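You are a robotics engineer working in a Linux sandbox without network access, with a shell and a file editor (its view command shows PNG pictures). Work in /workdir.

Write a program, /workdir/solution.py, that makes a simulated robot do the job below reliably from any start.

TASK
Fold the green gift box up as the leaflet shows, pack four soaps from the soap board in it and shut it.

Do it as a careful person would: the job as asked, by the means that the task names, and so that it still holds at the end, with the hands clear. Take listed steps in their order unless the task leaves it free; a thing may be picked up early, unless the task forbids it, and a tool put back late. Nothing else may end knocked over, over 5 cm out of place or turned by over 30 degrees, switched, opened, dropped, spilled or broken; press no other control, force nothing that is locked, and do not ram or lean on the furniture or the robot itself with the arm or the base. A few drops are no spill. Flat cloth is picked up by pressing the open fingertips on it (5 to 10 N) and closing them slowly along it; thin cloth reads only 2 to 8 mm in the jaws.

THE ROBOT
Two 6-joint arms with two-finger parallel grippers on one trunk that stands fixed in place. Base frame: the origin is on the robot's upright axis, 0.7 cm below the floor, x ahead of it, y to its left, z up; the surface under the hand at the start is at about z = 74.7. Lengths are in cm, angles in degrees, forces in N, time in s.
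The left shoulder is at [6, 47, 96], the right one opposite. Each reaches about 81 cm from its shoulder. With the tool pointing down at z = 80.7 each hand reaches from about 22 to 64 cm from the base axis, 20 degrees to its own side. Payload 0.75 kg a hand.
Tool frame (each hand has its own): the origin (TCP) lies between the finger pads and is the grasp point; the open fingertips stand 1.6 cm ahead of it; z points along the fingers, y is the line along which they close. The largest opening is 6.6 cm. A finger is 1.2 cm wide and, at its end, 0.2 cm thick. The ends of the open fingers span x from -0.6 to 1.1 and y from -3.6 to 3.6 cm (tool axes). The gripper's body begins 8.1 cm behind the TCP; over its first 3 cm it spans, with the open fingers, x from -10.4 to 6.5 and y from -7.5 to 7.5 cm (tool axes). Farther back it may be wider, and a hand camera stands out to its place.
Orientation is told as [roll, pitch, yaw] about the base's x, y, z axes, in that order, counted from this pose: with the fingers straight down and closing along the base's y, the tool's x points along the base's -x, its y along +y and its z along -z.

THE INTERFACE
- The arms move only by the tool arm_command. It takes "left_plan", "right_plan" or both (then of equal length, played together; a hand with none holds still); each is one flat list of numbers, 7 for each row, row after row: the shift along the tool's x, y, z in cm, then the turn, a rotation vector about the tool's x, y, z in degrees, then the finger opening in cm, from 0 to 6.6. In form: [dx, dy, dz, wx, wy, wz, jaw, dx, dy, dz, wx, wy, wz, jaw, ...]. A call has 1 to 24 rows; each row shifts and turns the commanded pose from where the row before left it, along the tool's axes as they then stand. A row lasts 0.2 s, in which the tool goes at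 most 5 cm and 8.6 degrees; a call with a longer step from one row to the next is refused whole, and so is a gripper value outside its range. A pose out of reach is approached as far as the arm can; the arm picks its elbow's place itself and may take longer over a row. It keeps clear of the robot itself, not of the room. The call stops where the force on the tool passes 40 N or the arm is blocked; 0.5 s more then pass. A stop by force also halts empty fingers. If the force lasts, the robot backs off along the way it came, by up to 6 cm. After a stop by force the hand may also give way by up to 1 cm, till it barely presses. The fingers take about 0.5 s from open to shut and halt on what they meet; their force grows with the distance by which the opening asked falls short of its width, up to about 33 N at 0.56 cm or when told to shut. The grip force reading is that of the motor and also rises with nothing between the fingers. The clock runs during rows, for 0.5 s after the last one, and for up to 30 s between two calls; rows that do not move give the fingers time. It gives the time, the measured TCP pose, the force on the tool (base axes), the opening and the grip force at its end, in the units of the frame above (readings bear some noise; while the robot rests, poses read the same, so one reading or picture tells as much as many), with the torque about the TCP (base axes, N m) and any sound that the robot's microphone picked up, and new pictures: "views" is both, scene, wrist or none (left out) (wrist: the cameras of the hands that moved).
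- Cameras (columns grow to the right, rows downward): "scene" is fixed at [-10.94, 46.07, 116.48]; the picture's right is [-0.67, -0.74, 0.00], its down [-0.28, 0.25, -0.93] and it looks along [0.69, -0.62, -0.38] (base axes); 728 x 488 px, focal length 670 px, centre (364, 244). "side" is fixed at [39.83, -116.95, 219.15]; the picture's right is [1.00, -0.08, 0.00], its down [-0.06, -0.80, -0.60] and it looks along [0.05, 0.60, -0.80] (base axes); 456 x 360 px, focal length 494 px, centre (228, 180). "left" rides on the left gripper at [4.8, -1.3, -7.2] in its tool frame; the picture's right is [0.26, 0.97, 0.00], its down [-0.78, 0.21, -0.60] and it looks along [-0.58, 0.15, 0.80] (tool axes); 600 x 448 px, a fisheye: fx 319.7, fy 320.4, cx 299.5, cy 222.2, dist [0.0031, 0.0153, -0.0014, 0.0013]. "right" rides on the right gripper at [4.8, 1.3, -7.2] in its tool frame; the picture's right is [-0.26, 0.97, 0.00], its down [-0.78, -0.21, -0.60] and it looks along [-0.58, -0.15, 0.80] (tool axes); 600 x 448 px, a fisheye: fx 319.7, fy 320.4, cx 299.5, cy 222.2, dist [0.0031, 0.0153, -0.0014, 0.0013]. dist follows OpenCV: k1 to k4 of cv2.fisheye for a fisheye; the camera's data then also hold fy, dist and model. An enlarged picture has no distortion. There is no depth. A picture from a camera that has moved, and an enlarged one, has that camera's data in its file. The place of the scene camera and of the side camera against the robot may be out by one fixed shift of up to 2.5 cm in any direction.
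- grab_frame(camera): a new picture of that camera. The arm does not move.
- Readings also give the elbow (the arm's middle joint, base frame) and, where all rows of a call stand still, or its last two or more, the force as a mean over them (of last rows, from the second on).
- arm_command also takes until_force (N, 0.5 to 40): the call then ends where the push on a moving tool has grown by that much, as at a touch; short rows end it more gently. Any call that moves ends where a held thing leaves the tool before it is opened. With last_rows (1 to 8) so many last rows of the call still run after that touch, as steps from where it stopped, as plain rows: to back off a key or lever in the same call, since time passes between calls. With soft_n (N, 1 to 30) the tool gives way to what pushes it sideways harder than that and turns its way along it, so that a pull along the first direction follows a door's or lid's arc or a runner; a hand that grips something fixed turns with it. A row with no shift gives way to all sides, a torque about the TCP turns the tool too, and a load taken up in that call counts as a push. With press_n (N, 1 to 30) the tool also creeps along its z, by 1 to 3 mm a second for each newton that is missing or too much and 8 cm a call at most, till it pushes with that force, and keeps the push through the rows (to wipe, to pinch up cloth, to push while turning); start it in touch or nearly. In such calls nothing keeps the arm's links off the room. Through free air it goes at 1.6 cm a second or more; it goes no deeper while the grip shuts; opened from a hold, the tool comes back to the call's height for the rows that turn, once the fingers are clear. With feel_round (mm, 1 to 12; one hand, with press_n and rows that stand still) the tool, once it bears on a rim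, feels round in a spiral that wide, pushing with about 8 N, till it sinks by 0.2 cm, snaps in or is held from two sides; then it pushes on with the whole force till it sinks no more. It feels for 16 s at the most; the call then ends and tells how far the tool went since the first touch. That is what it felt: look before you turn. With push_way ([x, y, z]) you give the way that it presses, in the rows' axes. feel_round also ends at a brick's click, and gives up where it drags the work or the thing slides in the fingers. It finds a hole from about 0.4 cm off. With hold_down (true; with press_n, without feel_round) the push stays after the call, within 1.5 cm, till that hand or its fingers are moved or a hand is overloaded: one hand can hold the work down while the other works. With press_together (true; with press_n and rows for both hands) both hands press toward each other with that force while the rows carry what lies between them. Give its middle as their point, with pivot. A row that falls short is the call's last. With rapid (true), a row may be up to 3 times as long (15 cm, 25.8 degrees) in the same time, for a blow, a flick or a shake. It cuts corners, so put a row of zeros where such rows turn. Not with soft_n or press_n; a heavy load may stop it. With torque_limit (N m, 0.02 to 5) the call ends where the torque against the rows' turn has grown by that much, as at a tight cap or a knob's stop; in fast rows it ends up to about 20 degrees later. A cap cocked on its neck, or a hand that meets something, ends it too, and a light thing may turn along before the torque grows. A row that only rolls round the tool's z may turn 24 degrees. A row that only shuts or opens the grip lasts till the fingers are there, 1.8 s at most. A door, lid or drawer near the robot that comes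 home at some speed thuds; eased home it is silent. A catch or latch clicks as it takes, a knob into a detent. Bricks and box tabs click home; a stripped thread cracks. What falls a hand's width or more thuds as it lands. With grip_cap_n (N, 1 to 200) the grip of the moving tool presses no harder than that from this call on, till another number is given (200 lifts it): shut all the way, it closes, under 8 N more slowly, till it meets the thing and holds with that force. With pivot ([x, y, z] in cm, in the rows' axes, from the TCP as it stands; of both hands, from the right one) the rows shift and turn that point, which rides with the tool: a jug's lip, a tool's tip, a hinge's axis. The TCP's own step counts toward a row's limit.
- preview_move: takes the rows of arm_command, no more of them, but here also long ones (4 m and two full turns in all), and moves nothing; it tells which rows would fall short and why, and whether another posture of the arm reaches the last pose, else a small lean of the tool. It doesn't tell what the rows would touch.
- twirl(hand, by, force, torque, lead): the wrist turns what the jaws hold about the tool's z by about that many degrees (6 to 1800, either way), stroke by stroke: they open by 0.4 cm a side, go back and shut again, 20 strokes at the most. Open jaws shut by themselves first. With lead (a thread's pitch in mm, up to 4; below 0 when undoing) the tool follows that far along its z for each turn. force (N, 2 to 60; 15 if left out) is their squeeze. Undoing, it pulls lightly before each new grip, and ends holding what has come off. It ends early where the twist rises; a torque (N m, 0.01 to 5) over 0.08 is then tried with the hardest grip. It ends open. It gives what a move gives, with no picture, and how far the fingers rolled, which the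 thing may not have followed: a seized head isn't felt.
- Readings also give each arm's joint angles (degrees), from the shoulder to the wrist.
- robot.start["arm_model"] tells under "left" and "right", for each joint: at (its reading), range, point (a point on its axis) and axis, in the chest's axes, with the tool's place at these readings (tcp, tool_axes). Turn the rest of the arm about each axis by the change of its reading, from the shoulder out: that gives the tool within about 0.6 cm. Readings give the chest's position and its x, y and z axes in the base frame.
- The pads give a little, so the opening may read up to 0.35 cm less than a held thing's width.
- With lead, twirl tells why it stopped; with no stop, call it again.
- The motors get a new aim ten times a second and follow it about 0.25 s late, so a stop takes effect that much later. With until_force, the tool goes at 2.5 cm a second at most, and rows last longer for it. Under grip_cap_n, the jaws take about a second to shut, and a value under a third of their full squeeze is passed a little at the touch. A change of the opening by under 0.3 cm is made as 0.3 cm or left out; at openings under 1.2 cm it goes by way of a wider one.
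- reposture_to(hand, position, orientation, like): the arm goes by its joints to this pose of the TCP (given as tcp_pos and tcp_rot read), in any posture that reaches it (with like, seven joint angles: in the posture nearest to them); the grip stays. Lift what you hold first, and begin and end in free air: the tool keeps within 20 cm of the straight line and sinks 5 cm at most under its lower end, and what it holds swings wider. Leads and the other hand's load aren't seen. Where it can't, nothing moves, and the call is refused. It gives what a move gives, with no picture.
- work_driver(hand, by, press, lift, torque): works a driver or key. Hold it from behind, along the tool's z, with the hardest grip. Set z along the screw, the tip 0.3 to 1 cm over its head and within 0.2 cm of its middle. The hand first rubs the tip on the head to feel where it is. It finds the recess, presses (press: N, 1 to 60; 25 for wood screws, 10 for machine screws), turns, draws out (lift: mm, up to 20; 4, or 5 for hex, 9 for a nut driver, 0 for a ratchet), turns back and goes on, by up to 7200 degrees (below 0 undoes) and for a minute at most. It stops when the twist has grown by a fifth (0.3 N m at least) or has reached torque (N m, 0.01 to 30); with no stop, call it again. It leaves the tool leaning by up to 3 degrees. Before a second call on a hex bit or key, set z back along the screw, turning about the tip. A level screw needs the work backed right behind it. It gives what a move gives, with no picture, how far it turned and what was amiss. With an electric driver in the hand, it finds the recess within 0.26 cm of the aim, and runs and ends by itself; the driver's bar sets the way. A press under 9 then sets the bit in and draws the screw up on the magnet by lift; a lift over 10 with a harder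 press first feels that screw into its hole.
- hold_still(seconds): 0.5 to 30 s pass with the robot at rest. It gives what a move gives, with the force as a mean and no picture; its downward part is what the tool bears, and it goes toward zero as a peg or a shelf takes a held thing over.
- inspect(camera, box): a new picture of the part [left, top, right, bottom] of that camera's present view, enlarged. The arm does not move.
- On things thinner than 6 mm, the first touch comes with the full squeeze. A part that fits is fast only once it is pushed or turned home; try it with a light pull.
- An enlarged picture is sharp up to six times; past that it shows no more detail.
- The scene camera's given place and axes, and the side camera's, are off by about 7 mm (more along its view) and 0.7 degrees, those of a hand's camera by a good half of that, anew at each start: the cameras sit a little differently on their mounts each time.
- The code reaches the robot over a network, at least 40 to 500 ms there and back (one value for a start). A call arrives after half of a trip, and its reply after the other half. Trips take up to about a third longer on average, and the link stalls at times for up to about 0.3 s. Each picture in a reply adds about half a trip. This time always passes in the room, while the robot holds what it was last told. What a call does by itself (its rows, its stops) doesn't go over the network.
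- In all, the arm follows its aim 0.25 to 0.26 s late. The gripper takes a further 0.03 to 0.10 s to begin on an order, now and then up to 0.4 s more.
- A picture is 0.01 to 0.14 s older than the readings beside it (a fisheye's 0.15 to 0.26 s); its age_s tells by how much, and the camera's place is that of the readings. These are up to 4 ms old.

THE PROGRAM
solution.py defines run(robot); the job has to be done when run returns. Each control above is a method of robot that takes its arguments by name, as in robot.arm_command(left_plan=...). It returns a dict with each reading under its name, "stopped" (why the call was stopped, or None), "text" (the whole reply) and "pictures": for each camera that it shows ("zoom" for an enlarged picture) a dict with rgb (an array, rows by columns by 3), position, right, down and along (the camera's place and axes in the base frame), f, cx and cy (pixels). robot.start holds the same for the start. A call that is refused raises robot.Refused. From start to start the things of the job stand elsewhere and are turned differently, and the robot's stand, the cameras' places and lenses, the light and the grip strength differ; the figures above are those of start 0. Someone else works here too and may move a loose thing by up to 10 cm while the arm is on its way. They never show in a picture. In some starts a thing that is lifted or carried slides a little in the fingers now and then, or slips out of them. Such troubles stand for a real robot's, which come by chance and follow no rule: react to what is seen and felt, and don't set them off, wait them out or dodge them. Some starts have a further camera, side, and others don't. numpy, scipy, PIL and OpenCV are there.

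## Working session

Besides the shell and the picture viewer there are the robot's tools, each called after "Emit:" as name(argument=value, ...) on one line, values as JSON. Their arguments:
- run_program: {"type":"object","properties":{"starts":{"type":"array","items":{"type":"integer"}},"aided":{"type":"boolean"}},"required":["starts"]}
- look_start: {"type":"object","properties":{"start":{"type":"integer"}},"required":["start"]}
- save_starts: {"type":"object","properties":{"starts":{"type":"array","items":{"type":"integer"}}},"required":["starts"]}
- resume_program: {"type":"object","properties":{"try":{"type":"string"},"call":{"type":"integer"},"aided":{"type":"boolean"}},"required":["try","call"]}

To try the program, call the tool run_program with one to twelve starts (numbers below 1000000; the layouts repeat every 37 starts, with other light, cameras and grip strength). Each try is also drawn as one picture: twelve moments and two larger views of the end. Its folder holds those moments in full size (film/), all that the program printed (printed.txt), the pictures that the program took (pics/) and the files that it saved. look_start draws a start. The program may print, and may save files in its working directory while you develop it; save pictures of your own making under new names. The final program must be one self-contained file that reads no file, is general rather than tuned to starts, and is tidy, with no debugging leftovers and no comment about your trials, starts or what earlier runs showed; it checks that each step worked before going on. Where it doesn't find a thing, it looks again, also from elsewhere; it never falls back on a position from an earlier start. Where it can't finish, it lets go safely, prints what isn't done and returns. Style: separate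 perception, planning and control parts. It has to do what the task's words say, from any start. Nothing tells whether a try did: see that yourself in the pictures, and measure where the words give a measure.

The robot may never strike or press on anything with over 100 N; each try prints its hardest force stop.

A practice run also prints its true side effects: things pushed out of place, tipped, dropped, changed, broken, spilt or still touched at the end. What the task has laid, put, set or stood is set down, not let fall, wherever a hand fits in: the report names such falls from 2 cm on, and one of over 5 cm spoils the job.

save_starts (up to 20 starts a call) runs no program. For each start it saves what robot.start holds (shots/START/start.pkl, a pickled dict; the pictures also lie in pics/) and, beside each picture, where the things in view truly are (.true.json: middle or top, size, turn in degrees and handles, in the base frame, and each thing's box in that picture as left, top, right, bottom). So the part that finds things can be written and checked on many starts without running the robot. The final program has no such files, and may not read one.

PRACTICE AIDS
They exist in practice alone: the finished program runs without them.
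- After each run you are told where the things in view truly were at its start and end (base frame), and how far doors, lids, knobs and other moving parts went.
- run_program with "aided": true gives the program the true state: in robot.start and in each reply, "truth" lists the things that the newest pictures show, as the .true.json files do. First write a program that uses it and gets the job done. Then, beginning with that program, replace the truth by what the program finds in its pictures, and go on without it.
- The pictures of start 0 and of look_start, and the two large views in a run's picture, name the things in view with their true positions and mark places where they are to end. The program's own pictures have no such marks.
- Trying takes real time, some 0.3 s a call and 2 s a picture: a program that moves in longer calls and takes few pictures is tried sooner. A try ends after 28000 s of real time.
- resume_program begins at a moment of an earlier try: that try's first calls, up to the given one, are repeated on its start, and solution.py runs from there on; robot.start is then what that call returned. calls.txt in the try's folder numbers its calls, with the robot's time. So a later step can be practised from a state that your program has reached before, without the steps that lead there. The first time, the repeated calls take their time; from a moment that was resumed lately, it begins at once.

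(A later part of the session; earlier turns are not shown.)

```bash
cd /workdir && cat src/60* src/65*
```

```text
class Upset(Exception):
    """A motion or a look did not go as planned."""


class Driver:
    """Sends waypoints to the robot and keeps its readings."""

    def __init__(self, robot):
        self.robot = robot
        self.arms = {hand: Arm(robot.start, hand) for hand in HANDS}
        self.cameras = {name: Camera(picture, self.arms.get(name)) for name, picture in robot.start["pictures"].items()}
        self.clicks = 0

    def _note(self, reply):
        for arm in self.arms.values():
            arm.read(reply)
        self.clicks += sum(line.count("click") for line in reply["text"].splitlines() if line.startswith("heard"))
        return reply

    def view(self, name):
        view = View(self.cameras[name], self.robot.grab_frame(camera=name)["pictures"][name])
        view.blot(PLATFORM, 2.5)
        for hand in set(HANDS) - {name}:
            arm = self.arms[hand]
            view.blot(arm.kin.skeleton(arm.joints), 6)
            view.blot(hand_skin(Way(arm.pose, arm.gap)), 0.8)
        return view

    def wait(self, seconds):
        self._note(self.robot.hold_still(seconds=seconds))

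    def _send(self, rows, grip):
        """Send rows to one hand or both, and tell how many of them were played."""
        order = {hand + "_plan": [x for row in rows[hand] for x in row] for hand in rows}
        reply = self._note(self.robot.arm_command(**order, **({"grip_cap_n": grip} if grip else {})))
        stop = re.search(r"stopped in row (\d+)", reply["text"])
        shortfalls = [float(cm) for cm in re.findall(r"short by ([\d.]+) cm", reply["text"])]
        if reply["stopped"] or "out of reach" in reply["text"]:
            for hand in rows:
                self.arms[hand].resynchronise()
        if max(shortfalls, default=0) > 1.5 or reply["stopped"] and "left the tool" not in reply["text"]:
            raise Upset("the arm was stopped")
        return int(stop[1]) if stop else MOST_ROWS

    def set_jaw(self, hand, jaw, grip=None):
        """Move the fingers alone, and wait until they are there."""
        self.arms[hand].jaw = float(jaw)
        self._send({hand: [[0, 0, 0, 0, 0, 0, float(jaw)]]}, grip)

    def follow(self, paths, step=2.5, grip=None):
        """Take one hand or both through equally many waypoints."""
        samples, last = [], [self.arms[hand].way for hand in paths]
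        for ways in zip(*paths.values()):
            count = int(max(max(np.divide(separation(a.pose, b.pose), [step, 8])) for a, b in zip(last, ways))) + 1
            samples += [[between(a, b, k / count) for a, b in zip(last, ways)] for k in range(1, count + 1)]
            last = ways
        while samples:
            rows = {hand: [self.arms[hand].row(ways[k]) for ways in samples[:MOST_ROWS]] for k, hand in enumerate(paths)}
            samples = samples[max(1, self._send(rows, grip)):]

    def move(self, hand, ways, step=2.5, grip=None, touching=True):
        self.follow({hand: ways if touching else ways + ways[-1:] * 2}, step, grip)
        if not touching:
            self.arms[hand].learn()

    def play(self, hand, phases):
        for phase in phases:
            if len(phase.ways) == 1 and max(separation(self.arms[hand].way.pose, phase.ways[0].pose)) < 0.01:
                self.set_jaw(hand, phase.ways[0].jaw, phase.grip)
            else:
                self.move(hand, phase.ways, phase.step, phase.grip, phase.touching)
            if phase.pause:
                self.wait(phase.pause)

    def bear_down(self, hand, force):
        """Raise a hand's push until it reads this force."""
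        for _ in range(4):
            way, missing = self.arms[hand].way, force - self.arms[hand].force[2]
            if missing < 2 or not 0 < -way.wrench[2] < 55:
                break
            self.move(hand, [way._replace(wrench=way.wrench * (1 - min(missing + 2, 12) / way.wrench[2]))] * 2)

    def back_off(self, hand):
        """Stop pushing, loosen the fingers and leave along the tool's axis."""
        arm = self.arms[hand]
        for _ in range(3):
            loose = Way(shift(z=0.5 + 2 * abs(arm.pose[2, 1])) @ arm.pose, min(WIDE, arm.gap + 4) if arm.gap > 0.1 else 1.5)
            with suppress(Upset):
                self.move(hand, [Way(arm.pose, min(WIDE, arm.gap)), loose, loose], 0.2)
                self.move(hand, [withdrawn(raised(loose, 2), 7)], 1.5, touching=False)
                return


# ======================================================================================
# Control: looking, getting about and bringing the box within reach
# ======================================================================================

class GiveUp(Exception):
    """The job cannot be finished."""


class Moved(Upset):
    """The box has been found elsewhere than the plan had it."""


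OVERHEAD = 106
OVERVIEWS = [(32, 40, 30), (32, 30, 0), (30, 28, -70), (34, 12, -20), (28, 12, 80)]


def overhead(hand, x=30, y=46, yaw=0):
    s = OUTWARD[hand]
    return Way(pose(turn(EZ * s * yaw) @ DOWN, (x, s * y, OVERHEAD)), WIDE)


class Cell:
    """The robot, with what it knows of the table and the box."""

    def __init__(self, robot):
        self.driver = Driver(robot)
        self.arms = self.driver.arms
        self.fixed = [name for name in self.driver.cameras if name not in HANDS]
        self.box = self.room = self.planner = None
        self.unsure = {}
        self.engaged = []

    def view_from(self, hand, ways):
        self.driver.move(hand, ways, 4, touching=False)
        return self.driver.view(hand)

    def overview(self):
        """Views of the whole table, from both hands high above it and from the fixed cameras."""
        views = []
        for hand in HANDS:
            views += [self.view_from(hand, [overhead(hand, *place)]) for place in OVERVIEWS]
            self.driver.move(hand, [overhead(hand)], 4, touching=False)
        return views + [self.driver.view(name) for name in self.fixed]

    def views_of(self, targets, distances, height, count):
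        """Views of some points from all round, by both hands."""
        views = []
        for hand in HANDS:
            for T in self.planner.vantages(hand, self.driver.cameras[hand].mount, targets, distances, height, count):
                views.append(self.view_from(hand, self.route(hand, Way(T, WIDE))))
            self.park(hand)
        return views

    def chart(self, views):
        table, (top, heights) = self.box.frame[2, 3] - CARD / 2, map_table(views, self.box)
        for soap in find_soaps(views, Room(table, top, heights)):
            heights = with_soap(heights, soap)
        self.room = Room(table, top, heights)
        self.planner = Planner(self.room, {hand: arm.kin for hand, arm in self.arms.items()})

    def survey(self):
        """Find the blank, calibrate cameras and arms on it and map the table."""
        for hand in sorted(HANDS, key=lambda hand: -abs(self.arms[hand].pose[1, 3])):
            x, y, _ = self.arms[hand].pose[:3, 3]
            self.driver.move(hand, [overhead(hand, min(x, 34), y * OUTWARD[hand]), overhead(hand)], 4, touching=False)
        views = self.views = self.overview()
        self.box = find_blank(views, (45, 0, 74.5), 45)
        if self.box is None:
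            raise Upset("no blank in sight")
        self.chart(views)
        views += self.views_of(apply(self.box.frame, list(product((-8, 0, 8), (-24, -12, 0, 12), (0,)))), (15, 33), 9, 10)
        views += [self.driver.view(name) for name in self.fixed]
        blank = find_blank(views, self.box.frame[:3, 3], 12)
        if blank is None or sum(disagrees(view, blank) for view in views) > 1:
            raise Upset("the blank has been moved")
        self.box = blank
        self.chart(views)
        for camera in self.driver.cameras.values():
            camera.settle()

    def route(self, hand, goal):
        other = self.arms[other_hand(hand)]
        things = np.vstack([self.box.surface(1.5), hand_skin(other.way), thickened(other.kin.skeleton(other.joints), 5)])
        return self.planner.route(hand, self.arms[hand].way, goal, things)

    def travel(self, hand, goal):
        self.driver.move(hand, self.route(hand, goal), 4, touching=False)

    def park(self, hand):
        if hand not in self.engaged and separation(self.arms[hand].pose, overhead(hand).pose)[0] > 3:
            self.travel(hand, overhead(hand))

    def expect(self, crease, likely, low, high):
        """Note the angles at which a crease may be found at the next look."""
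        self.box = self.box.folded({crease: likely})
        self.unsure[crease] = low, high

    def look(self, *hands, more=()):
        """Find the box again, by the fixed cameras and those of these hands."""
        box = track_box([*more, *map(self.driver.view, (*self.fixed, *hands))], self.box, self.unsure)
        if box is None:
            raise Upset("the box is not as expected")
        self.box, self.unsure = box, {}

    def look_around(self):
        self.look(more=self.views_of(self.box.surface(6), (24, 36), 20, 3))

    def let_go(self):
        while self.engaged:
            self.driver.back_off(self.engaged.pop())
        for hand in sorted(HANDS, key=lambda hand: -self.arms[hand].pose[2, 3]):
            with suppress(Upset):
                self.park(hand)

    def recover(self):
        """Let go of everything and find the box anew."""
        for attempt in range(4):
            self.let_go()
            if attempt:
                self.unsure = {**{c: (max(0, a - 45), a + 30) for c, a in self.box.folds.items() if a > 4}, **self.unsure}
            with suppress(Upset):
                return self.look_around()
        raise GiveUp("the box cannot be made out")

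    def phases(self, move):
        phases = move.stroke(self.box.placed(np.eye(4)), **move.choice)
        return [phase._replace(ways=[moved(self.box.frame, way) for way in phase.ways]) for phase in phases]

    def begin(self, move):
        """Bring a hand to a stroke's start, look again from there and give the stroke's phases."""
        self.park(other_hand(move.hand))
        start, before = self.phases(move)[0].ways[0], self.box.frame
        self.travel(move.hand, start)
        self.look(move.hand)
        if np.dot(separation(before, self.box.frame), [1, 0.25]) > 2.5:
            raise Moved
        self.engaged.append(move.hand)
        return self.phases(move)

    def finish(self, hand, phases):
        """Play the last phases of a stroke."""
        self.driver.play(hand, phases)
        self.engaged.remove(hand)

    def prepare(self, plans):
        """The moves of the best of the plans; the box is first slid to where one of them fits."""
        for attempt in range(7):
            value, moves = self.planner.choose(plans, self.box.frame)
            if value > 1 - attempt / 7:
                return moves
            best, path = self.planner.station(plans, self.box)
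            if best < value + 0.3 or len(path) < 2 or not self.slide(path):
                break
        value, moves = self.planner.choose(plans, self.box.frame)
        if value <= 0:
            raise GiveUp("the hands have no room")
        return moves

    def slide(self, path):
        """Slide the box along the start of a path, if the hands can."""
        moves, frames = self.planner.leg(self.box, path, drag_plans(self.box))
        if not moves:
            return False
        endings = {}
        for move in moves:
            phases = self.begin(move)
            self.driver.play(move.hand, phases[:2])
            endings[move.hand] = phases[2:]
        motions = [frame @ inverse(frames[0]) for frame in frames]
        self.driver.follow({hand: dragging(self.arms[hand].way, motions) for hand in endings}, 0.8)
        self.box = self.box.placed(motions[-1] @ self.box.frame)
        for hand, phases in endings.items():
            self.finish(hand, [phase._replace(ways=[moved(motions[-1], way) for way in phase.ways]) for phase in phases])
        self.look(*endings)
        return True
```

```bash
cd /workdir && cat src/40* src/47*
```

```text
# ======================================================================================
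# Planning: room for the hands
# ======================================================================================

WIDE, TIP = 6.6, 1.6
FINGER = Solid([*product((-0.4, 0.85), (0, 0.2), (TIP,)), *product((-1.4, 1.4), (1.8,), (-1.5,)),
                *product((-2.8, 2.8), (0.7, 2.7), (-4.8,)), *product((-2, 2), (0.7, 2.7), (-7.4,))])
HOUSING = [Solid([*product((-1.7, 1.7), (-7.6, 7.6), (-7.3,)), *product((-3, 3), (-7.6, 7.6), (-9.7,))]),
           Solid(product((3.8, 6.5), (-2.6, 2.6), (-6.9, -9.7))),
           Solid(product((-4, 2.5), (-3.8, 3.8), (-9.7, -22))),
           Solid((x, y, z) for y in (-2.1, 2.1) for x, z in ((-10.4, -9.5), (-11.6, -11.8), (-7.3, -13.7), (-4, -11)))]
PLATFORM = np.array(list(product((14, 11, 8, 5), range(-66, 67, 2), (80,))), float)
HOUSING_POINTS = np.vstack([solid.corners for solid in HOUSING])


def hand_points(jaws):
    """The corners of the gripper at these openings, in the tool's frame; the fingers come first."""
    one = FINGER.corners + np.asarray(jaws)[..., None, None] * EY / 2
    housing = np.broadcast_to(HOUSING_POINTS, (*np.shape(jaws), *HOUSING_POINTS.shape))
    return np.concatenate([one, one * [1, -1, 1], housing], -2)


def hand_distance(T, jaw, points, fingers=True):
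    """How near the gripper comes to any of the points."""
    local = apply(inverse(T), points)
    local = local[length(local - [0, 0, -9]) < 19]
    near = [solid.distance(local).min(initial=5) for solid in HOUSING]
    if fingers:
        local[:, 1] = np.abs(local[:, 1]) - jaw / 2
        near.append(FINGER.distance(local).min(initial=5))
    return min(near)


def hand_skin(way):
    """Points all over the gripper at a waypoint."""
    pieces = [solid.corners for solid in HOUSING] + [(FINGER.corners + EY * way.jaw / 2) * [1, s, 1] for s in (-1, 1)]
    points = np.vstack([(c[:, None] * share + c * (1 - share)).reshape(-1, 3) for c in pieces for share in (0.25, 0.5)])
    return apply(way.pose, np.unique(np.round(points), axis=0))


def thickened(points, radius):
    return (points[:, None] + radius * np.vstack([np.eye(3), -np.eye(3)])).reshape(-1, 3)


Way = namedtuple("Way", "pose jaw wrench", defaults=[np.zeros(6)])
Phase = namedtuple("Phase", "ways step grip touching pause", defaults=[2.5, None, True, 0])


def touch(R, point, finger=0, jaw=0.0, force=(0, 0, 0), squeeze=0.0):
    """The waypoint that puts a fingertip (0: the middle between the two) on a point."""
    lever = R @ [0.25, finger * jaw / 2, TIP]
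    return Way(pose(R, point - lever), max(0.0, jaw - squeeze), np.r_[force, np.cross(lever, force)])


def moved(T, way):
    return Way(T @ way.pose, way.jaw, (way.wrench.reshape(2, 3) @ T[:3, :3].T).ravel())


def between(a, b, t):
    return Way(blend(a.pose, b.pose, t), a.jaw + (b.jaw - a.jaw) * t, a.wrench + (b.wrench - a.wrench) * t)


def raised(way, height):
    return Way(shift(z=height) @ way.pose, way.jaw)


def withdrawn(way, distance):
    return Way(way.pose @ shift(z=-distance), way.jaw)


def upright(closing):
    """The tool pointing down, with its fingers closing along a level direction."""
    return np.c_[np.cross(closing, -EZ), closing, -EZ]


def leaning(towards, angle):
    """The turn that tips the wrist towards a level direction."""
    return turn(np.cross(EZ, unit(towards)) * angle)


def depth_within(mask):
    return np.where(mask, ndimage.distance_transform_edt(mask) - 0.5, 0.5 - ndimage.distance_transform_edt(~mask))


class Room:
    """The table, and how far each point is from the things on it and from the robot's trunk."""

    def __init__(self, table, top, heights):
        self.table, self.corner = table, MAP_CORNER + EZ * table
        x, y, z = np.indices(MAP_SHAPE) + self.corner[:, None, None, None]
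        trunk = (x < 18.3) & (z > table + 2.5) & (z < 84.3) | (np.hypot(x - 6, np.abs(y) - 47) < 11)
        self.distances = depth_within(~trunk & (z - table > heights[..., None] - 0.5))
        self.depths = depth_within(top)

    def _cells(self, points):
        return tuple(np.moveaxis(np.clip(points - self.corner + 0.5, 0, np.subtract(MAP_SHAPE, 1)).astype(int), -1, 0))

    def clearance(self, points):
        return self.distances[self._cells(points)]

    def support(self, points):
        """How far points lie inside the table's edge."""
        return self.depths[self._cells(points)[:2]]

    def spare(self, kin, poses, jaw, fingers=True):
        """The room that an arm has at each pose, in cm; below 0 it cannot be there."""
        q, reach = kin.postures(poses)
        joints = np.minimum(q - kin.limits[:, 0], kin.limits[:, 1] - q).min(-1)
        room = np.min([reach - 0.8, (joints - 6) / 4, (q[:, 4] - 12) / 4], 0)
        reached = room > -1
        points = apply_each(poses[reached], hand_points(jaw))
        housing, tips = points[:, -len(HOUSING_POINTS):], points[:, [0, len(FINGER.corners)]]
        footing = np.where(tips[..., 2] < self.table + 0.7, self.support(tips) - 1, 9)
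        room[reached] = np.min([room[reached], footing.min(-1), 4 * (housing[..., 2].min(-1) - self.table - 0.5),
                                self.clearance(points if fingers else housing).min(-1) - 0.3], 0)
        return room


# ======================================================================================
# Planning: which strokes, where the box has to lie for them, and the ways in between
# ======================================================================================

AMPLE = 1.8
COSTS = {"lean": 1 / 90, "ease": 1 / 50, "along": 1 / 40}
FLOOR_CORNERS = np.array(list(product((-7, 7), (-6, 6), (0,))))


class Part:
    """One hand's share of a step: a stroke, with the values that its options may take."""

    def __init__(self, hand, stroke, box, later=(), fingers=True, **options):
        options = {key: value if isinstance(value, list) else [value] for key, value in options.items()}
        box = box.placed(np.eye(4))
        card = np.vstack([box.folded(folds).surface(1.2) for folds in ({}, *later)]) if later is not None else None
        self.hand, self.stroke, self.fingers = hand, stroke, fingers
        self.choices = [dict(zip(options, values)) for values in product(*options.values())]
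        self.keys, self.holds, self.limits, self.merits = [], [], [], []
        for choice in self.choices:
            phases = stroke(box, **choice)
            keys = self._thinned([way for phase in phases for way in phase.ways])
            self.keys.append(keys)
            self.holds.append(phases[1 if len(phases) < 4 else 2].ways[-1])
            self.limits.append(9.0 if card is None else 3 * min(hand_distance(*key[:2], card, False) for key in keys))
            self.merits.append(max(0.3, 1 - sum(abs(choice[key]) * COSTS[key] for key in choice if key in COSTS)))

    @staticmethod
    def _thinned(ways):
        keys = []
        for way in ways:
            if all(np.dot(separation(way.pose, key.pose), [1, 0.2]) > 2.5 for key in keys):
                keys.append(way)
        return keys + [min(ways, key=lambda way: way.pose[2, 3])]

    def beside(self, holder):
        """The room between each hold of the other hand and each choice of this one."""
        skins = [hand_skin(hold) for hold in holder.holds]
        return np.array([[min(hand_distance(*key[:2], skin) for key in keys) - 1.0 for keys in self.keys]
                         for skin in skins])

    def rate(self, room, kin, frames):
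        """How well each choice would go with the box at each frame; at 0 or below it would not."""
        values = np.tile(self.limits, (len(frames), 1))
        for value, keys in zip(values.T, self.keys):
            for key in keys:
                alive = value > 0
                value[alive] = np.minimum(value[alive], room.spare(kin, frames[alive] @ key.pose, key.jaw, self.fingers))
            alive = np.flatnonzero(value > 0)
            rolls = kin.postures(frames[alive, None] @ np.array([key.pose for key in keys[:-1]]))[0][..., 5]
            value[alive[np.abs(np.diff(rolls)).max(-1, initial=0) > 150]] = -1
        return np.minimum(values, np.minimum(1.2 + 0.2 * values, AMPLE)) * self.merits


class Plan:
    """Parts that follow one another; each hand keeps its last hold while the other one moves."""

    def __init__(self, *parts, supported=True):
        self.parts, self.supported, self.links = parts, supported, {}
        for i, part in enumerate(parts):
            holders = [k for k in range(i) if parts[k].hand != part.hand]
            if holders:
                self.links[i] = holders[-1], part.beside(parts[holders[-1]])

    def rate(self, room, kins, frames, throughout=False):
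        """How well the plan would go at each frame, and the best choice for each part there."""
        values = [part.rate(room, kins[part.hand], frames) for part in self.parts]
        if throughout:
            values = [value.min(0, keepdims=True) for value in values]
        for i, (holder, gaps) in reversed(self.links.items()):
            follow = np.array([np.minimum(values[i], gap).max(1) for gap in gaps]).T
            values[holder] = np.minimum(values[holder], follow + 0.01 * values[holder] * (follow > 0))
        picks = []
        for i, value in enumerate(values):
            holder, gaps = self.links.get(i, (None, None))
            picks.append((value if gaps is None else np.minimum(value, gaps[picks[holder]])).argmax(1))
        total = np.min([value.max(1) for i, value in enumerate(values) if i not in self.links], 0)
        if self.supported:
            total = np.minimum(total, room.support(apply_each(frames, FLOOR_CORNERS)).min(1))
        return total, np.array(picks).T


Move = namedtuple("Move", "hand stroke choice")


class Planner:
    def __init__(self, room, kins):
        self.room, self.kins = room, kins
        self.random = np.random.default_rng(0)

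    def choose(self, plans, frames):
        """The value and the moves of the plan that goes best with the box at a frame, or at all of several."""
        frames = np.reshape(frames, (-1, 4, 4))
        rated = [(*plan.rate(self.room, self.kins, frames, throughout=True), plan) for plan in plans]
        value, picks, plan = max(rated, key=lambda entry: entry[0].min())
        return value.min(), [Move(part.hand, part.stroke, part.choices[k]) for part, k in zip(plan.parts, picks[0])]

    def slide_room(self, box, frames):
        """The room that the box has at each of these frames."""
        outline = np.unique(np.round(box.placed(np.eye(4)).outlines(3) * 2), axis=0) / 2
        clearance = np.min([self.room.clearance(apply_each(frames, few)).min(-1) for few in np.array_split(outline, 8)], 0)
        return np.minimum(clearance, self.room.support(apply_each(frames, np.array([[0, -3, 0]])))[..., 0] - 4)

    def station(self, plans, box):
        """The best place for the box to be slid to, unturned if that will do: its value and the way there."""
        straight = self._station(plans, box, np.zeros(1))
        if straight[0] > 1.05:
            return straight
        turned = self._station(plans, box, np.arange(-100, 101, 5.0))
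        return turned if turned[0] > straight[0] + 0.3 else straight

    def _station(self, plans, box, turns):
        ranges = np.arange(-24, 25, 1.5), np.arange(-36, 37, 2.0), turns
        frames = np.tile(np.eye(4), (*map(len, ranges), 1, 1))
        frames[..., :3, :3] = [turn(EZ * yaw) @ box.frame[:3, :3] for yaw in turns]
        frames[..., :3, 3] = box.frame[:3, 3] + np.stack(np.meshgrid(*ranges[:2], [0], indexing="ij"), -1)
        here = tuple(len(r) // 2 for r in ranges)
        room = self.slide_room(box, frames)
        toll = np.where(room >= min(0.4, room[here]), 1 + 3 * np.clip(2 - room, 0, 3), np.inf)
        effort = np.full(toll.shape, np.inf)
        effort[here] = 0
        lengths = length(np.moveaxis(np.indices((3, 3, 3)) - 1, 0, -1))
        for _ in range(45):
            effort = np.minimum(effort, ndimage.grey_erosion(effort, structure=1 - lengths, mode="nearest") + toll)
        cells = np.argwhere(np.isfinite(effort) & (room > 0) | (effort == 0))
        cells = cells[np.argsort(effort[tuple(cells.T)], kind="stable")]
        best = 0, 0, here
        for few in np.array_split(cells, len(cells) // 1500 + 1):
            few = tuple(few.T)
            discount = 1 / (1 + effort[few] / 40)
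            if AMPLE * discount[0] < best[0]:
                break
            values = np.max([plan.rate(self.room, self.kins, frames[few])[0] for plan in plans], 0)
            k = (values * discount).argmax()
            best = max(best, (values[k] * discount[k], values[k], tuple(axis[k] for axis in few)))
        path = [best[2]]
        while path[-1] != here:
            around = np.clip(np.argwhere(lengths > 0) - 1 + path[-1], 0, np.subtract(toll.shape, 1))
            costs = effort[tuple(around.T)] + lengths[lengths > 0] + 99 * (around == path[-1]).all(1)
            path.append(tuple(around[costs.argmin()]))
        return best[1], [frames[cell] for cell in path[::-1]]

    def leg(self, box, path, drags):
        """The longest straight start of a path along which one of the drags can take the box: its moves and frames."""
        least, drags = self.slide_room(box, np.array(path)).min(), list(drags)
        for end in path[:0:-1]:
            frames = np.array([blend(path[0], end, t) for t in np.linspace(0, 1, 9)])
            if end is not path[1] and self.slide_room(box, frames).min() < min(least, 1):
                continue
            for plan, most_turn in drags:
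                if separation(path[0], end)[1] < most_turn:
                    value, moves = self.choose([plan], frames)
                    if value > 0.3:
                        return moves, frames
        return None, None

    def route(self, hand, start, goal, things):
        """Waypoints through free air from one waypoint to another, clear of the room and of these points."""
        kin, jaw = self.kins[hand], max(start.jaw, goal.jaw)

        def room_at(poses):
            near = min(hand_distance(T, opening, things) for T in poses for opening in {start.jaw, goal.jaw})
            return min(near - 0.5, self.room.spare(kin, np.array(poses), jaw).min() + 1)

        def above(T, height):
            q = kin.solve(shift(z=max(0, self.room.table + height - T[2, 3])) @ T)
            return np.maximum(q, [-360, -360, min(kin.crook + 22, kin.solve(T)[2]), -360, -360, -360])

        wanted, routes = min(2.5, room_at([start.pose, goal.pose]) - 0.3), []
        for height in (0, 12, 17, 23, 30, 36):
            a, b = above(start.pose, height), above(goal.pose, height)
            shares = np.linspace(0, 1, int(max(np.abs(b - a).max() / 7, separation(start.pose, goal.pose)[0] / 3)) + 2)
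            poses = [kin.forward(above(kin.forward(a + (b - a) * t), height)) for t in shares]
            climbs = [blend(A, B, t) for A, B in ((start.pose, poses[0]), (goal.pose, poses[-1])) for t in (0.3, 0.6)]
            ways = [Way(T, start.jaw + (goal.jaw - start.jaw) * t) for T, t in zip(poses, shares)]
            routes.append((room_at(poses + climbs), ways + [goal]))
            if routes[-1][0] >= wanted:
                break
        return max(routes, key=lambda entry: entry[0])[1]

    def vantages(self, hand, mount, targets, distances, height, count):
        """Poses, as unlike as may be, from which a hand's camera looks at one of the targets."""
        kin, poses, draw = self.kins[hand], [], self.random.uniform
        for _ in range(1500):
            R = leaning([*self.random.normal(size=2), 0], draw(0, 55)) @ turn(EZ * draw(-180, 180)) @ DOWN
            sight = R @ mount[:3, 2]
            place = self.random.choice(targets) - sight * draw(*distances) - R @ mount[:3, 3]
            if sight[2] < -0.5 and place[2] > self.room.table + height:
                poses.append(pose(R, place))
        poses = np.reshape(poses, (-1, 4, 4))
        q = kin.postures(poses)[0]
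        good = (self.room.spare(kin, poses, WIDE) > 3) & (np.abs(q[:, 3]) < 60) & (np.abs(q[:, 5]) < 130)
        poses, q = poses[good], q[good] * [2, 2, 1, 1, 1, 0.5]
        picks = [0] if len(q) else []
        while 0 < len(picks) < min(count, len(q)):
            picks.append(length(q[:, None] - q[picks]).min(1).argmax())
        return [poses[k] for k in sorted(picks, key=lambda k: q[k, 5])]
```

```bash
cd /workdir && cat src/50* src/70* src/37*
```

```text
# ======================================================================================
# Control: the arms
# ======================================================================================

MOST_ROWS = 24


class Arm:
    """Turns true tool poses into rows, allowing for encoder offsets, sag and friction.

    A joint trails its command by a fixed play against its last motion. A Kalman filter
    learns that play, the sag and the error of the assumed commanded pose from free moves.
    """

    PLAY = np.array([0.2, 1.15, 0.3, 0.13, 0.32, 0.25])
    SAG = np.array([0.0, 0.55, 0.3, 0.0, 0.0, 0.0])
    STIFFNESS = np.array([2.5, 7.0, 4.5, 1.2, 2.0, 0.6])
    NOISE = np.array([0.07, 0.17, 0.17, 0.12, 0.17, 0.2])

    def __init__(self, start, hand):
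        self.hand = hand
        self.kin = Kinematics(start, hand)
        self.offset = np.zeros(6)
        self.read(start)
        self.aim = self.joints.copy()
        self.jaw = float(np.clip(self.gap, 0, WIDE))
        self.heading, self.wrench = np.zeros(6), np.zeros(6)
        self.commanded = self.kin.forward(self.joints - self.SAG)
        self.anchor = self.commanded[:3, 3].copy()
        self.state = np.r_[np.zeros(6), self.PLAY, self.SAG]
        self.spread = np.diag(np.r_[[0.2] * 6, self.PLAY * 0.25, 0.05, 0.3, 0.2, 0.1, 0.1, 0.1] ** 2)

    def read(self, reply):
        name = self.hand + "_"
        R = Rotation.from_euler("xyz", reply[name + "tcp_rot"], degrees=True).as_matrix() @ DOWN
        self.reading = pose(R, reply[name + "tcp_pos"])
        q = np.array(reply[name + "joint angles"])[Kinematics.JOINTS] * self.kin.sign
        J = self.kin.jacobian(q)[:3]
        miss = self.reading[:3, 3] - self.kin.forward(q)[:3, 3]
        self.joints = q + J.T @ np.linalg.solve(J @ J.T + 0.01 * np.eye(3), miss)
        self.gap = reply[name + "finger_gap"]
        self.force = np.array(reply[name + "wrist_force"])

    @property
    def pose(self):
        """Where the tool truly is."""
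        return self.kin.forward(self.joints + self.offset)

    @property
    def way(self):
        """The waypoint that the tool was last sent to."""
        return Way(self.kin.forward(self.aim + self.offset), self.jaw, self.wrench)

    def _lag_model(self, q):
        arm = self.kin.forward(q)[:3, 3] - self.anchor
        carry = np.eye(6)
        carry[:3, 3:] = np.radians(np.cross(np.eye(3), arm)).T
        J = self.kin.jacobian(q)
        to_joints = np.linalg.solve(J.T @ J + 1e-3 * np.eye(6), J.T)
        return np.c_[to_joints @ carry, -np.diag(self.heading), np.eye(6)]

    def row(self, way):
        """The row that truly brings the tool to a waypoint, pushing with its wrench (N, N cm)."""
        q, wrench = self.kin.solve(way.pose) - self.offset, way.wrench
        J = self.kin.jacobian(q)
        strain = (np.degrees(wrench[:3] @ J[:3]) + wrench[3:] @ J[3:]) / 100 / self.STIFFNESS
        self.heading = np.clip(self.heading + (q - self.aim) / 0.12, -1, 1)
        self.heading = np.clip(self.heading + 2 * strain / (0.25 + 0.25 * self.PLAY), -1, 1)
        self.aim, self.jaw, self.wrench = q, float(np.clip(way.jaw, 0, WIDE)), wrench
        step = inverse(self.commanded) @ self.kin.forward(q + strain - self._lag_model(q) @ self.state)
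        move, spin = step[:3, 3], turn_vector(step[:3, :3])
        move = move * min(1, 4.95 / (length(move) + 1e-9))
        spin = spin * min(1, 8.55 / (length(spin) + 1e-9))
        self.commanded = self.commanded @ pose(turn(spin), move)
        return [float(x) for x in (*move, *spin, self.jaw)]

    def learn(self):
        """Update the lag model after a move that ended in free air."""
        H = self._lag_model(self.aim)
        noise = self.NOISE + self.PLAY * (1 - np.abs(self.heading))
        self.spread += np.diag(np.r_[[0] * 12, self.NOISE * 0.15] ** 2)
        expected = H @ self.spread @ H.T + np.diag(noise ** 2)
        gain, most = self.spread @ H.T @ np.linalg.inv(expected), 3.5 * np.sqrt(np.diag(expected))
        self.state += gain @ np.clip(self.joints - self.aim, -most, most)
        self.spread -= gain @ H @ self.spread

    def resynchronise(self):
        """After a stop the commanded pose is known only roughly: start from the readings."""
        self.aim = self.joints.copy()
        self.heading, self.wrench = np.zeros(6), np.zeros(6)
        self.state[:6] = 0
        self.commanded = self.kin.forward(self.joints - self.state[12:])
        self.anchor = self.commanded[:3, 3].copy()
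        self.spread[:6, :] = self.spread[:, :6] = 0
        self.spread[:6, :6] = 4 * np.eye(6)


# ======================================================================================
# The job
# ======================================================================================

class Job:
    """The steps of the leaflet, each repeated until the cameras show that it has worked."""

    def __init__(self, robot):
        self.cell = Cell(robot)
        self.driver = self.cell.driver
        self.packed = []

    @property
    def folds(self):
        return self.cell.box.folds

    def steps(self):
        """What there is to do, in its order: a description, a method and its arguments."""
        return [("find the blank", self.survey),
                *[("raise the sides", self.bend, ("side", s), 172, 78, 70) for s in (1, -1)],
                *[("fold the ears in", self.fold_ear, ("ear", s, t)) for t in (1, -1) for s in (1, -1)],
                ("crease the inner wall", self.bend, "inner", None, 26, 20),
                ("roll the front wall over and lock it", self.lock_front),
                ("crease the lid's flap", self.bend, "flap", None, 48, 35),
                *[("fold the lid's wings", self.bend, ("wing", s), 176, 89, 84) for s in (1, -1)],
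                ("raise the back wall", self.fold_back),
                ("pack the soaps", self.pack),
                ("shut the lid", self.shut_lid)]

    def achieve(self, done, plans, act, attempts, passable=None):
        """Plan and act until a condition holds."""
        for _ in range(attempts):
            try:
                if done():
                    return
                act(*self.cell.prepare(plans(self.cell.box)))
            except Moved:
                self.cell.let_go()
            except Upset:
                self.cell.recover()
        if not (passable or done)():
            raise GiveUp("it did not work")

    def survey(self):
        for _ in range(3):
            with suppress(Upset):
                return self.cell.survey()
        raise GiveUp("it is not to be seen")

    def hold(self, move, force):
        """Pin the card down; gives the phases that let it go."""
        phases = self.cell.begin(move)
        self.driver.play(move.hand, phases[:2])
        self.driver.bear_down(move.hand, force)
        return phases[2:]

    def bend(self, name, top, wanted, least):
        def act(move):
            phases, angle = self.cell.begin(move), self.folds[name]
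            self.cell.expect(name, angle + 18 if angle < 28 else wanted + 4, max(0, angle - 12), min(112, 35 + 2.5 * angle))
            self.cell.finish(move.hand, phases)
            self.cell.look(move.hand)

        self.achieve(lambda: self.folds[name] >= wanted, lambda box: bend_plans(box, name, top), act, 9,
                     lambda: self.folds[name] >= least)

    def fold_ear(self, name):
        def act(holder, swing):
            release = self.hold(holder, 10)
            phases = self.cell.begin(swing)
            self.cell.expect(name, 86, 0, 110)
            self.cell.finish(swing.hand, phases)
            self.cell.finish(holder.hand, release)
            self.cell.look(*HANDS)

        self.achieve(lambda: self.folds[name] >= 82, lambda box: ear_plans(box, name), act, 4, lambda: self.folds[name] >= 72)

    def lock_front(self):
        def act(holder, roll, squeeze, press):
            cell, driver = self.cell, self.driver
            release = self.hold(holder, 20)
            rolling = cell.begin(roll)
            driver.play(roll.hand, rolling[:3])
            cell.box = cell.box.folded(ROLLED)
            cell.finish(holder.hand, release)
            squeezing = cell.begin(squeeze)
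            driver.play(squeeze.hand, squeezing[:2])
            cell.finish(roll.hand, rolling[3:])
            clicks = driver.clicks
            driver.play(squeeze.hand, squeezing[2:3])
            cell.box = cell.box.folded(LOCKED)
            release = self.hold(press, 25)
            for jaw in (1.3, 0.8, 1.8, 0.8, 1.5, 0.6):
                if driver.clicks < clicks + 2:
                    driver.set_jaw(squeeze.hand, jaw)
            cell.finish(press.hand, release)
            cell.finish(squeeze.hand, squeezing[3:])
            cell.expect("front", 90, 30, 96)
            cell.look(*HANDS)

        self.achieve(lambda: self.folds["front"] > 83 and self.folds["top"] + self.folds["inner"] > 160, front_plans, act, 1)

    def fold_back(self):
        def start(holder, raising):
            release = self.hold(holder, 18)
            phases = self.cell.begin(raising)
            self.cell.expect("back", 14, 0, 45)
            self.cell.finish(raising.hand, phases)
            self.cell.finish(holder.hand, release)
            self.cell.look(*HANDS)

        def push(holder, pushing):
            release = self.hold(holder, 18)
            phases = self.cell.begin(pushing)
            self.cell.expect("back", 45, 9, 75)
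            self.cell.expect("lid", 2, -6, 24)
            self.cell.finish(pushing.hand, phases)
            self.cell.finish(holder.hand, release)
            self.cell.look(*HANDS)

        self.achieve(lambda: self.folds["back"] > 8, raise_plans, start, 4)
        self.achieve(lambda: self.folds["back"] > 34, back_plans, push, 3)

    def pack(self):
        pass

    def shut_lid(self):
        pass


def run(robot):
    job = Job(robot)
    steps = job.steps()
    try:
        while steps:
            steps[0][1](*steps[0][2:])
            steps.pop(0)
    except (GiveUp, Upset, robot.Refused) as reason:
        print(f"Could not {steps[0][0]}: {reason}. Not done: {', '.join(dict.fromkeys(step[0] for step in steps))}.")
    if job.cell.planner:
        job.cell.let_go()
# ======================================================================================
# Perception: the soaps
# ======================================================================================

Soap = namedtuple("Soap", "frame size")
BOARD = 0.8
SOAP_SIZES = [SOAP, SOAP[[0, 2, 1]], SOAP[[1, 2, 0]]]
CUBE = np.array(list(product((-0.5, 0.5), (-0.5, 0.5), (0, 1))))


def soap_votes(view):
    """1 where a view shows the pink or white of a wrapper, -1 where it shows something else, near 0 in the dark."""
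    image, wood = view.image, view.camera.wood
    red, blue = np.moveaxis(tint(image) - tint(wood), -1, 0)
    pink = (red > -0.02) & (blue > 0.1) & (red + blue > 0.2) & (image[..., 0] > 0.3 * wood[0])
    white = (blue > 0.12) & (image[..., 0] > 0.92 * wood[0]) | (view.rgb.min(-1) > 235)
    soap = cv2.morphologyEx((pink | white).astype(np.uint8), cv2.MORPH_CLOSE, np.ones((3, 3), np.uint8))
    return np.where(soap, 1, np.where(is_dark(image), -0.1, -1)).astype(np.float32)


def soap_cover(votes, soap):
    """The votes within a soap's silhouettes: their sum and the sum of their weights."""
    total = np.zeros(2)
    for view, vote in votes.items():
        pixels = view.project(apply(soap.frame, CUBE * soap.size))
        low, high = np.clip([pixels.min(0), pixels.max(0) + 2], 0, view.size).astype(int)
        if view.shows(pixels).any():
            mask = np.zeros((high - low)[::-1], np.uint8)
            cv2.fillConvexPoly(mask, cv2.convexHull(np.round((pixels - low) * 8).astype(np.int32)), 1, shift=3)
            inside = vote[low[1]:high[1], low[0]:high[0]][mask > 0]
            total += np.array([inside.sum(), np.abs(inside).sum()]) / cv2.contourArea(cv2.convexHull(np.float32(pixels))) ** 0.5
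    return total


def fit_soap(votes, soap):
    """The soap where its silhouettes show least of anything else, and the share of them that shows wrapper."""
    def share(frame):
        total, weight = soap_cover(votes, soap._replace(frame=frame))
        return (1 + total / (weight + 3)) / 2

    frame, best = soap.frame, share(soap.frame)
    for step in (1.2, 0.6, 0.3, 0.12):
        for _ in range(6):
            trials = [frame @ flat_pose(*change) for change in np.vstack([np.diag([s, s, 10 * s]) for s in (step, -step)])]
            shares = [share(trial) for trial in trials]
            if max(shares) <= best:
                break
            frame, best = trials[np.argmax(shares)], max(shares)
    return soap._replace(frame=frame), best


def find_soaps(views, room):
    """All soaps that the views show on the board, on the table or on the card."""
    votes = {view: soap_votes(view) for view in views}
    grid = np.moveaxis(np.indices((170, 280, 1)), 0, -1)[:, :, 0] / 2 + [8, -75, room.table + 1.7]
    wrapper = carve(views, [vote > 0 for vote in votes.values()], grid)
    other = carve(views, [vote < -0.5 for vote in votes.values()], grid)
    likely = (wrapper >= 1) & (wrapper >= 3 * other) & (room.support(grid) > 0) & (room.clearance(grid + 11 * EZ) > 1)
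    inside = np.array(list(product(range(-6, 7, 2), range(-3, 4, 2), (0,))))
    around = np.array([*product(range(-6, 7, 2), (-7, 7), (0,)), *product((-10, 10), range(-4, 5, 2), (0,))])
    field, soaps = np.stack([np.where(likely, 1.0, -1.0), np.where(likely, -1.0, 1.0)], -1), []
    for _ in range(8):
        cell, yaw, score = best_match(field, 12, np.vstack([inside, around]), [0] * len(inside) + [1] * len(around), range(0, 180, 10))
        if score < 0.25:
            break
        place = grid[tuple(cell + 12)]
        field[length(grid - place) < 3.8, 0] = -3
        fits = [fit_soap(votes, Soap(flat_pose(*place[:2], yaw, room.table + level), size))
                for size in SOAP_SIZES for level in (0, BOARD)]
        soap, share = max(fits, key=lambda fit: fit[1] + 0.03 * (fit[0].size is SOAP))
        if share > 0.8 and is_rosy(views, soap):
            soaps.append(soap)
    return soaps


def with_soap(heights, soap):
    """The heights, cut down to a soap's own round the place where it lies."""
    near = length(np.moveaxis(np.indices(heights.shape), 0, -1) + MAP_CORNER[:2] - soap.frame[:2, 3]) < 9
    return np.where(near, np.minimum(heights, 3), heights)


def is_rosy(views, soap):
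    """Tells a soap from other white things."""
    points = apply(soap.frame, np.array(list(product(np.linspace(-0.5, 0.5, 9), np.linspace(-0.5, 0.5, 9), (0.3, 1)))) * soap.size)
    colours = [(view.colours(view.project(points)), view.camera.wood) for view in views]
    red, blue = np.vstack([tint(rgb[~is_dark(rgb)]) - tint(wood) for rgb, wood in colours]).T
    return ((red > 0) & (blue > 0.12)).sum() > 0.1 * len(red)
```

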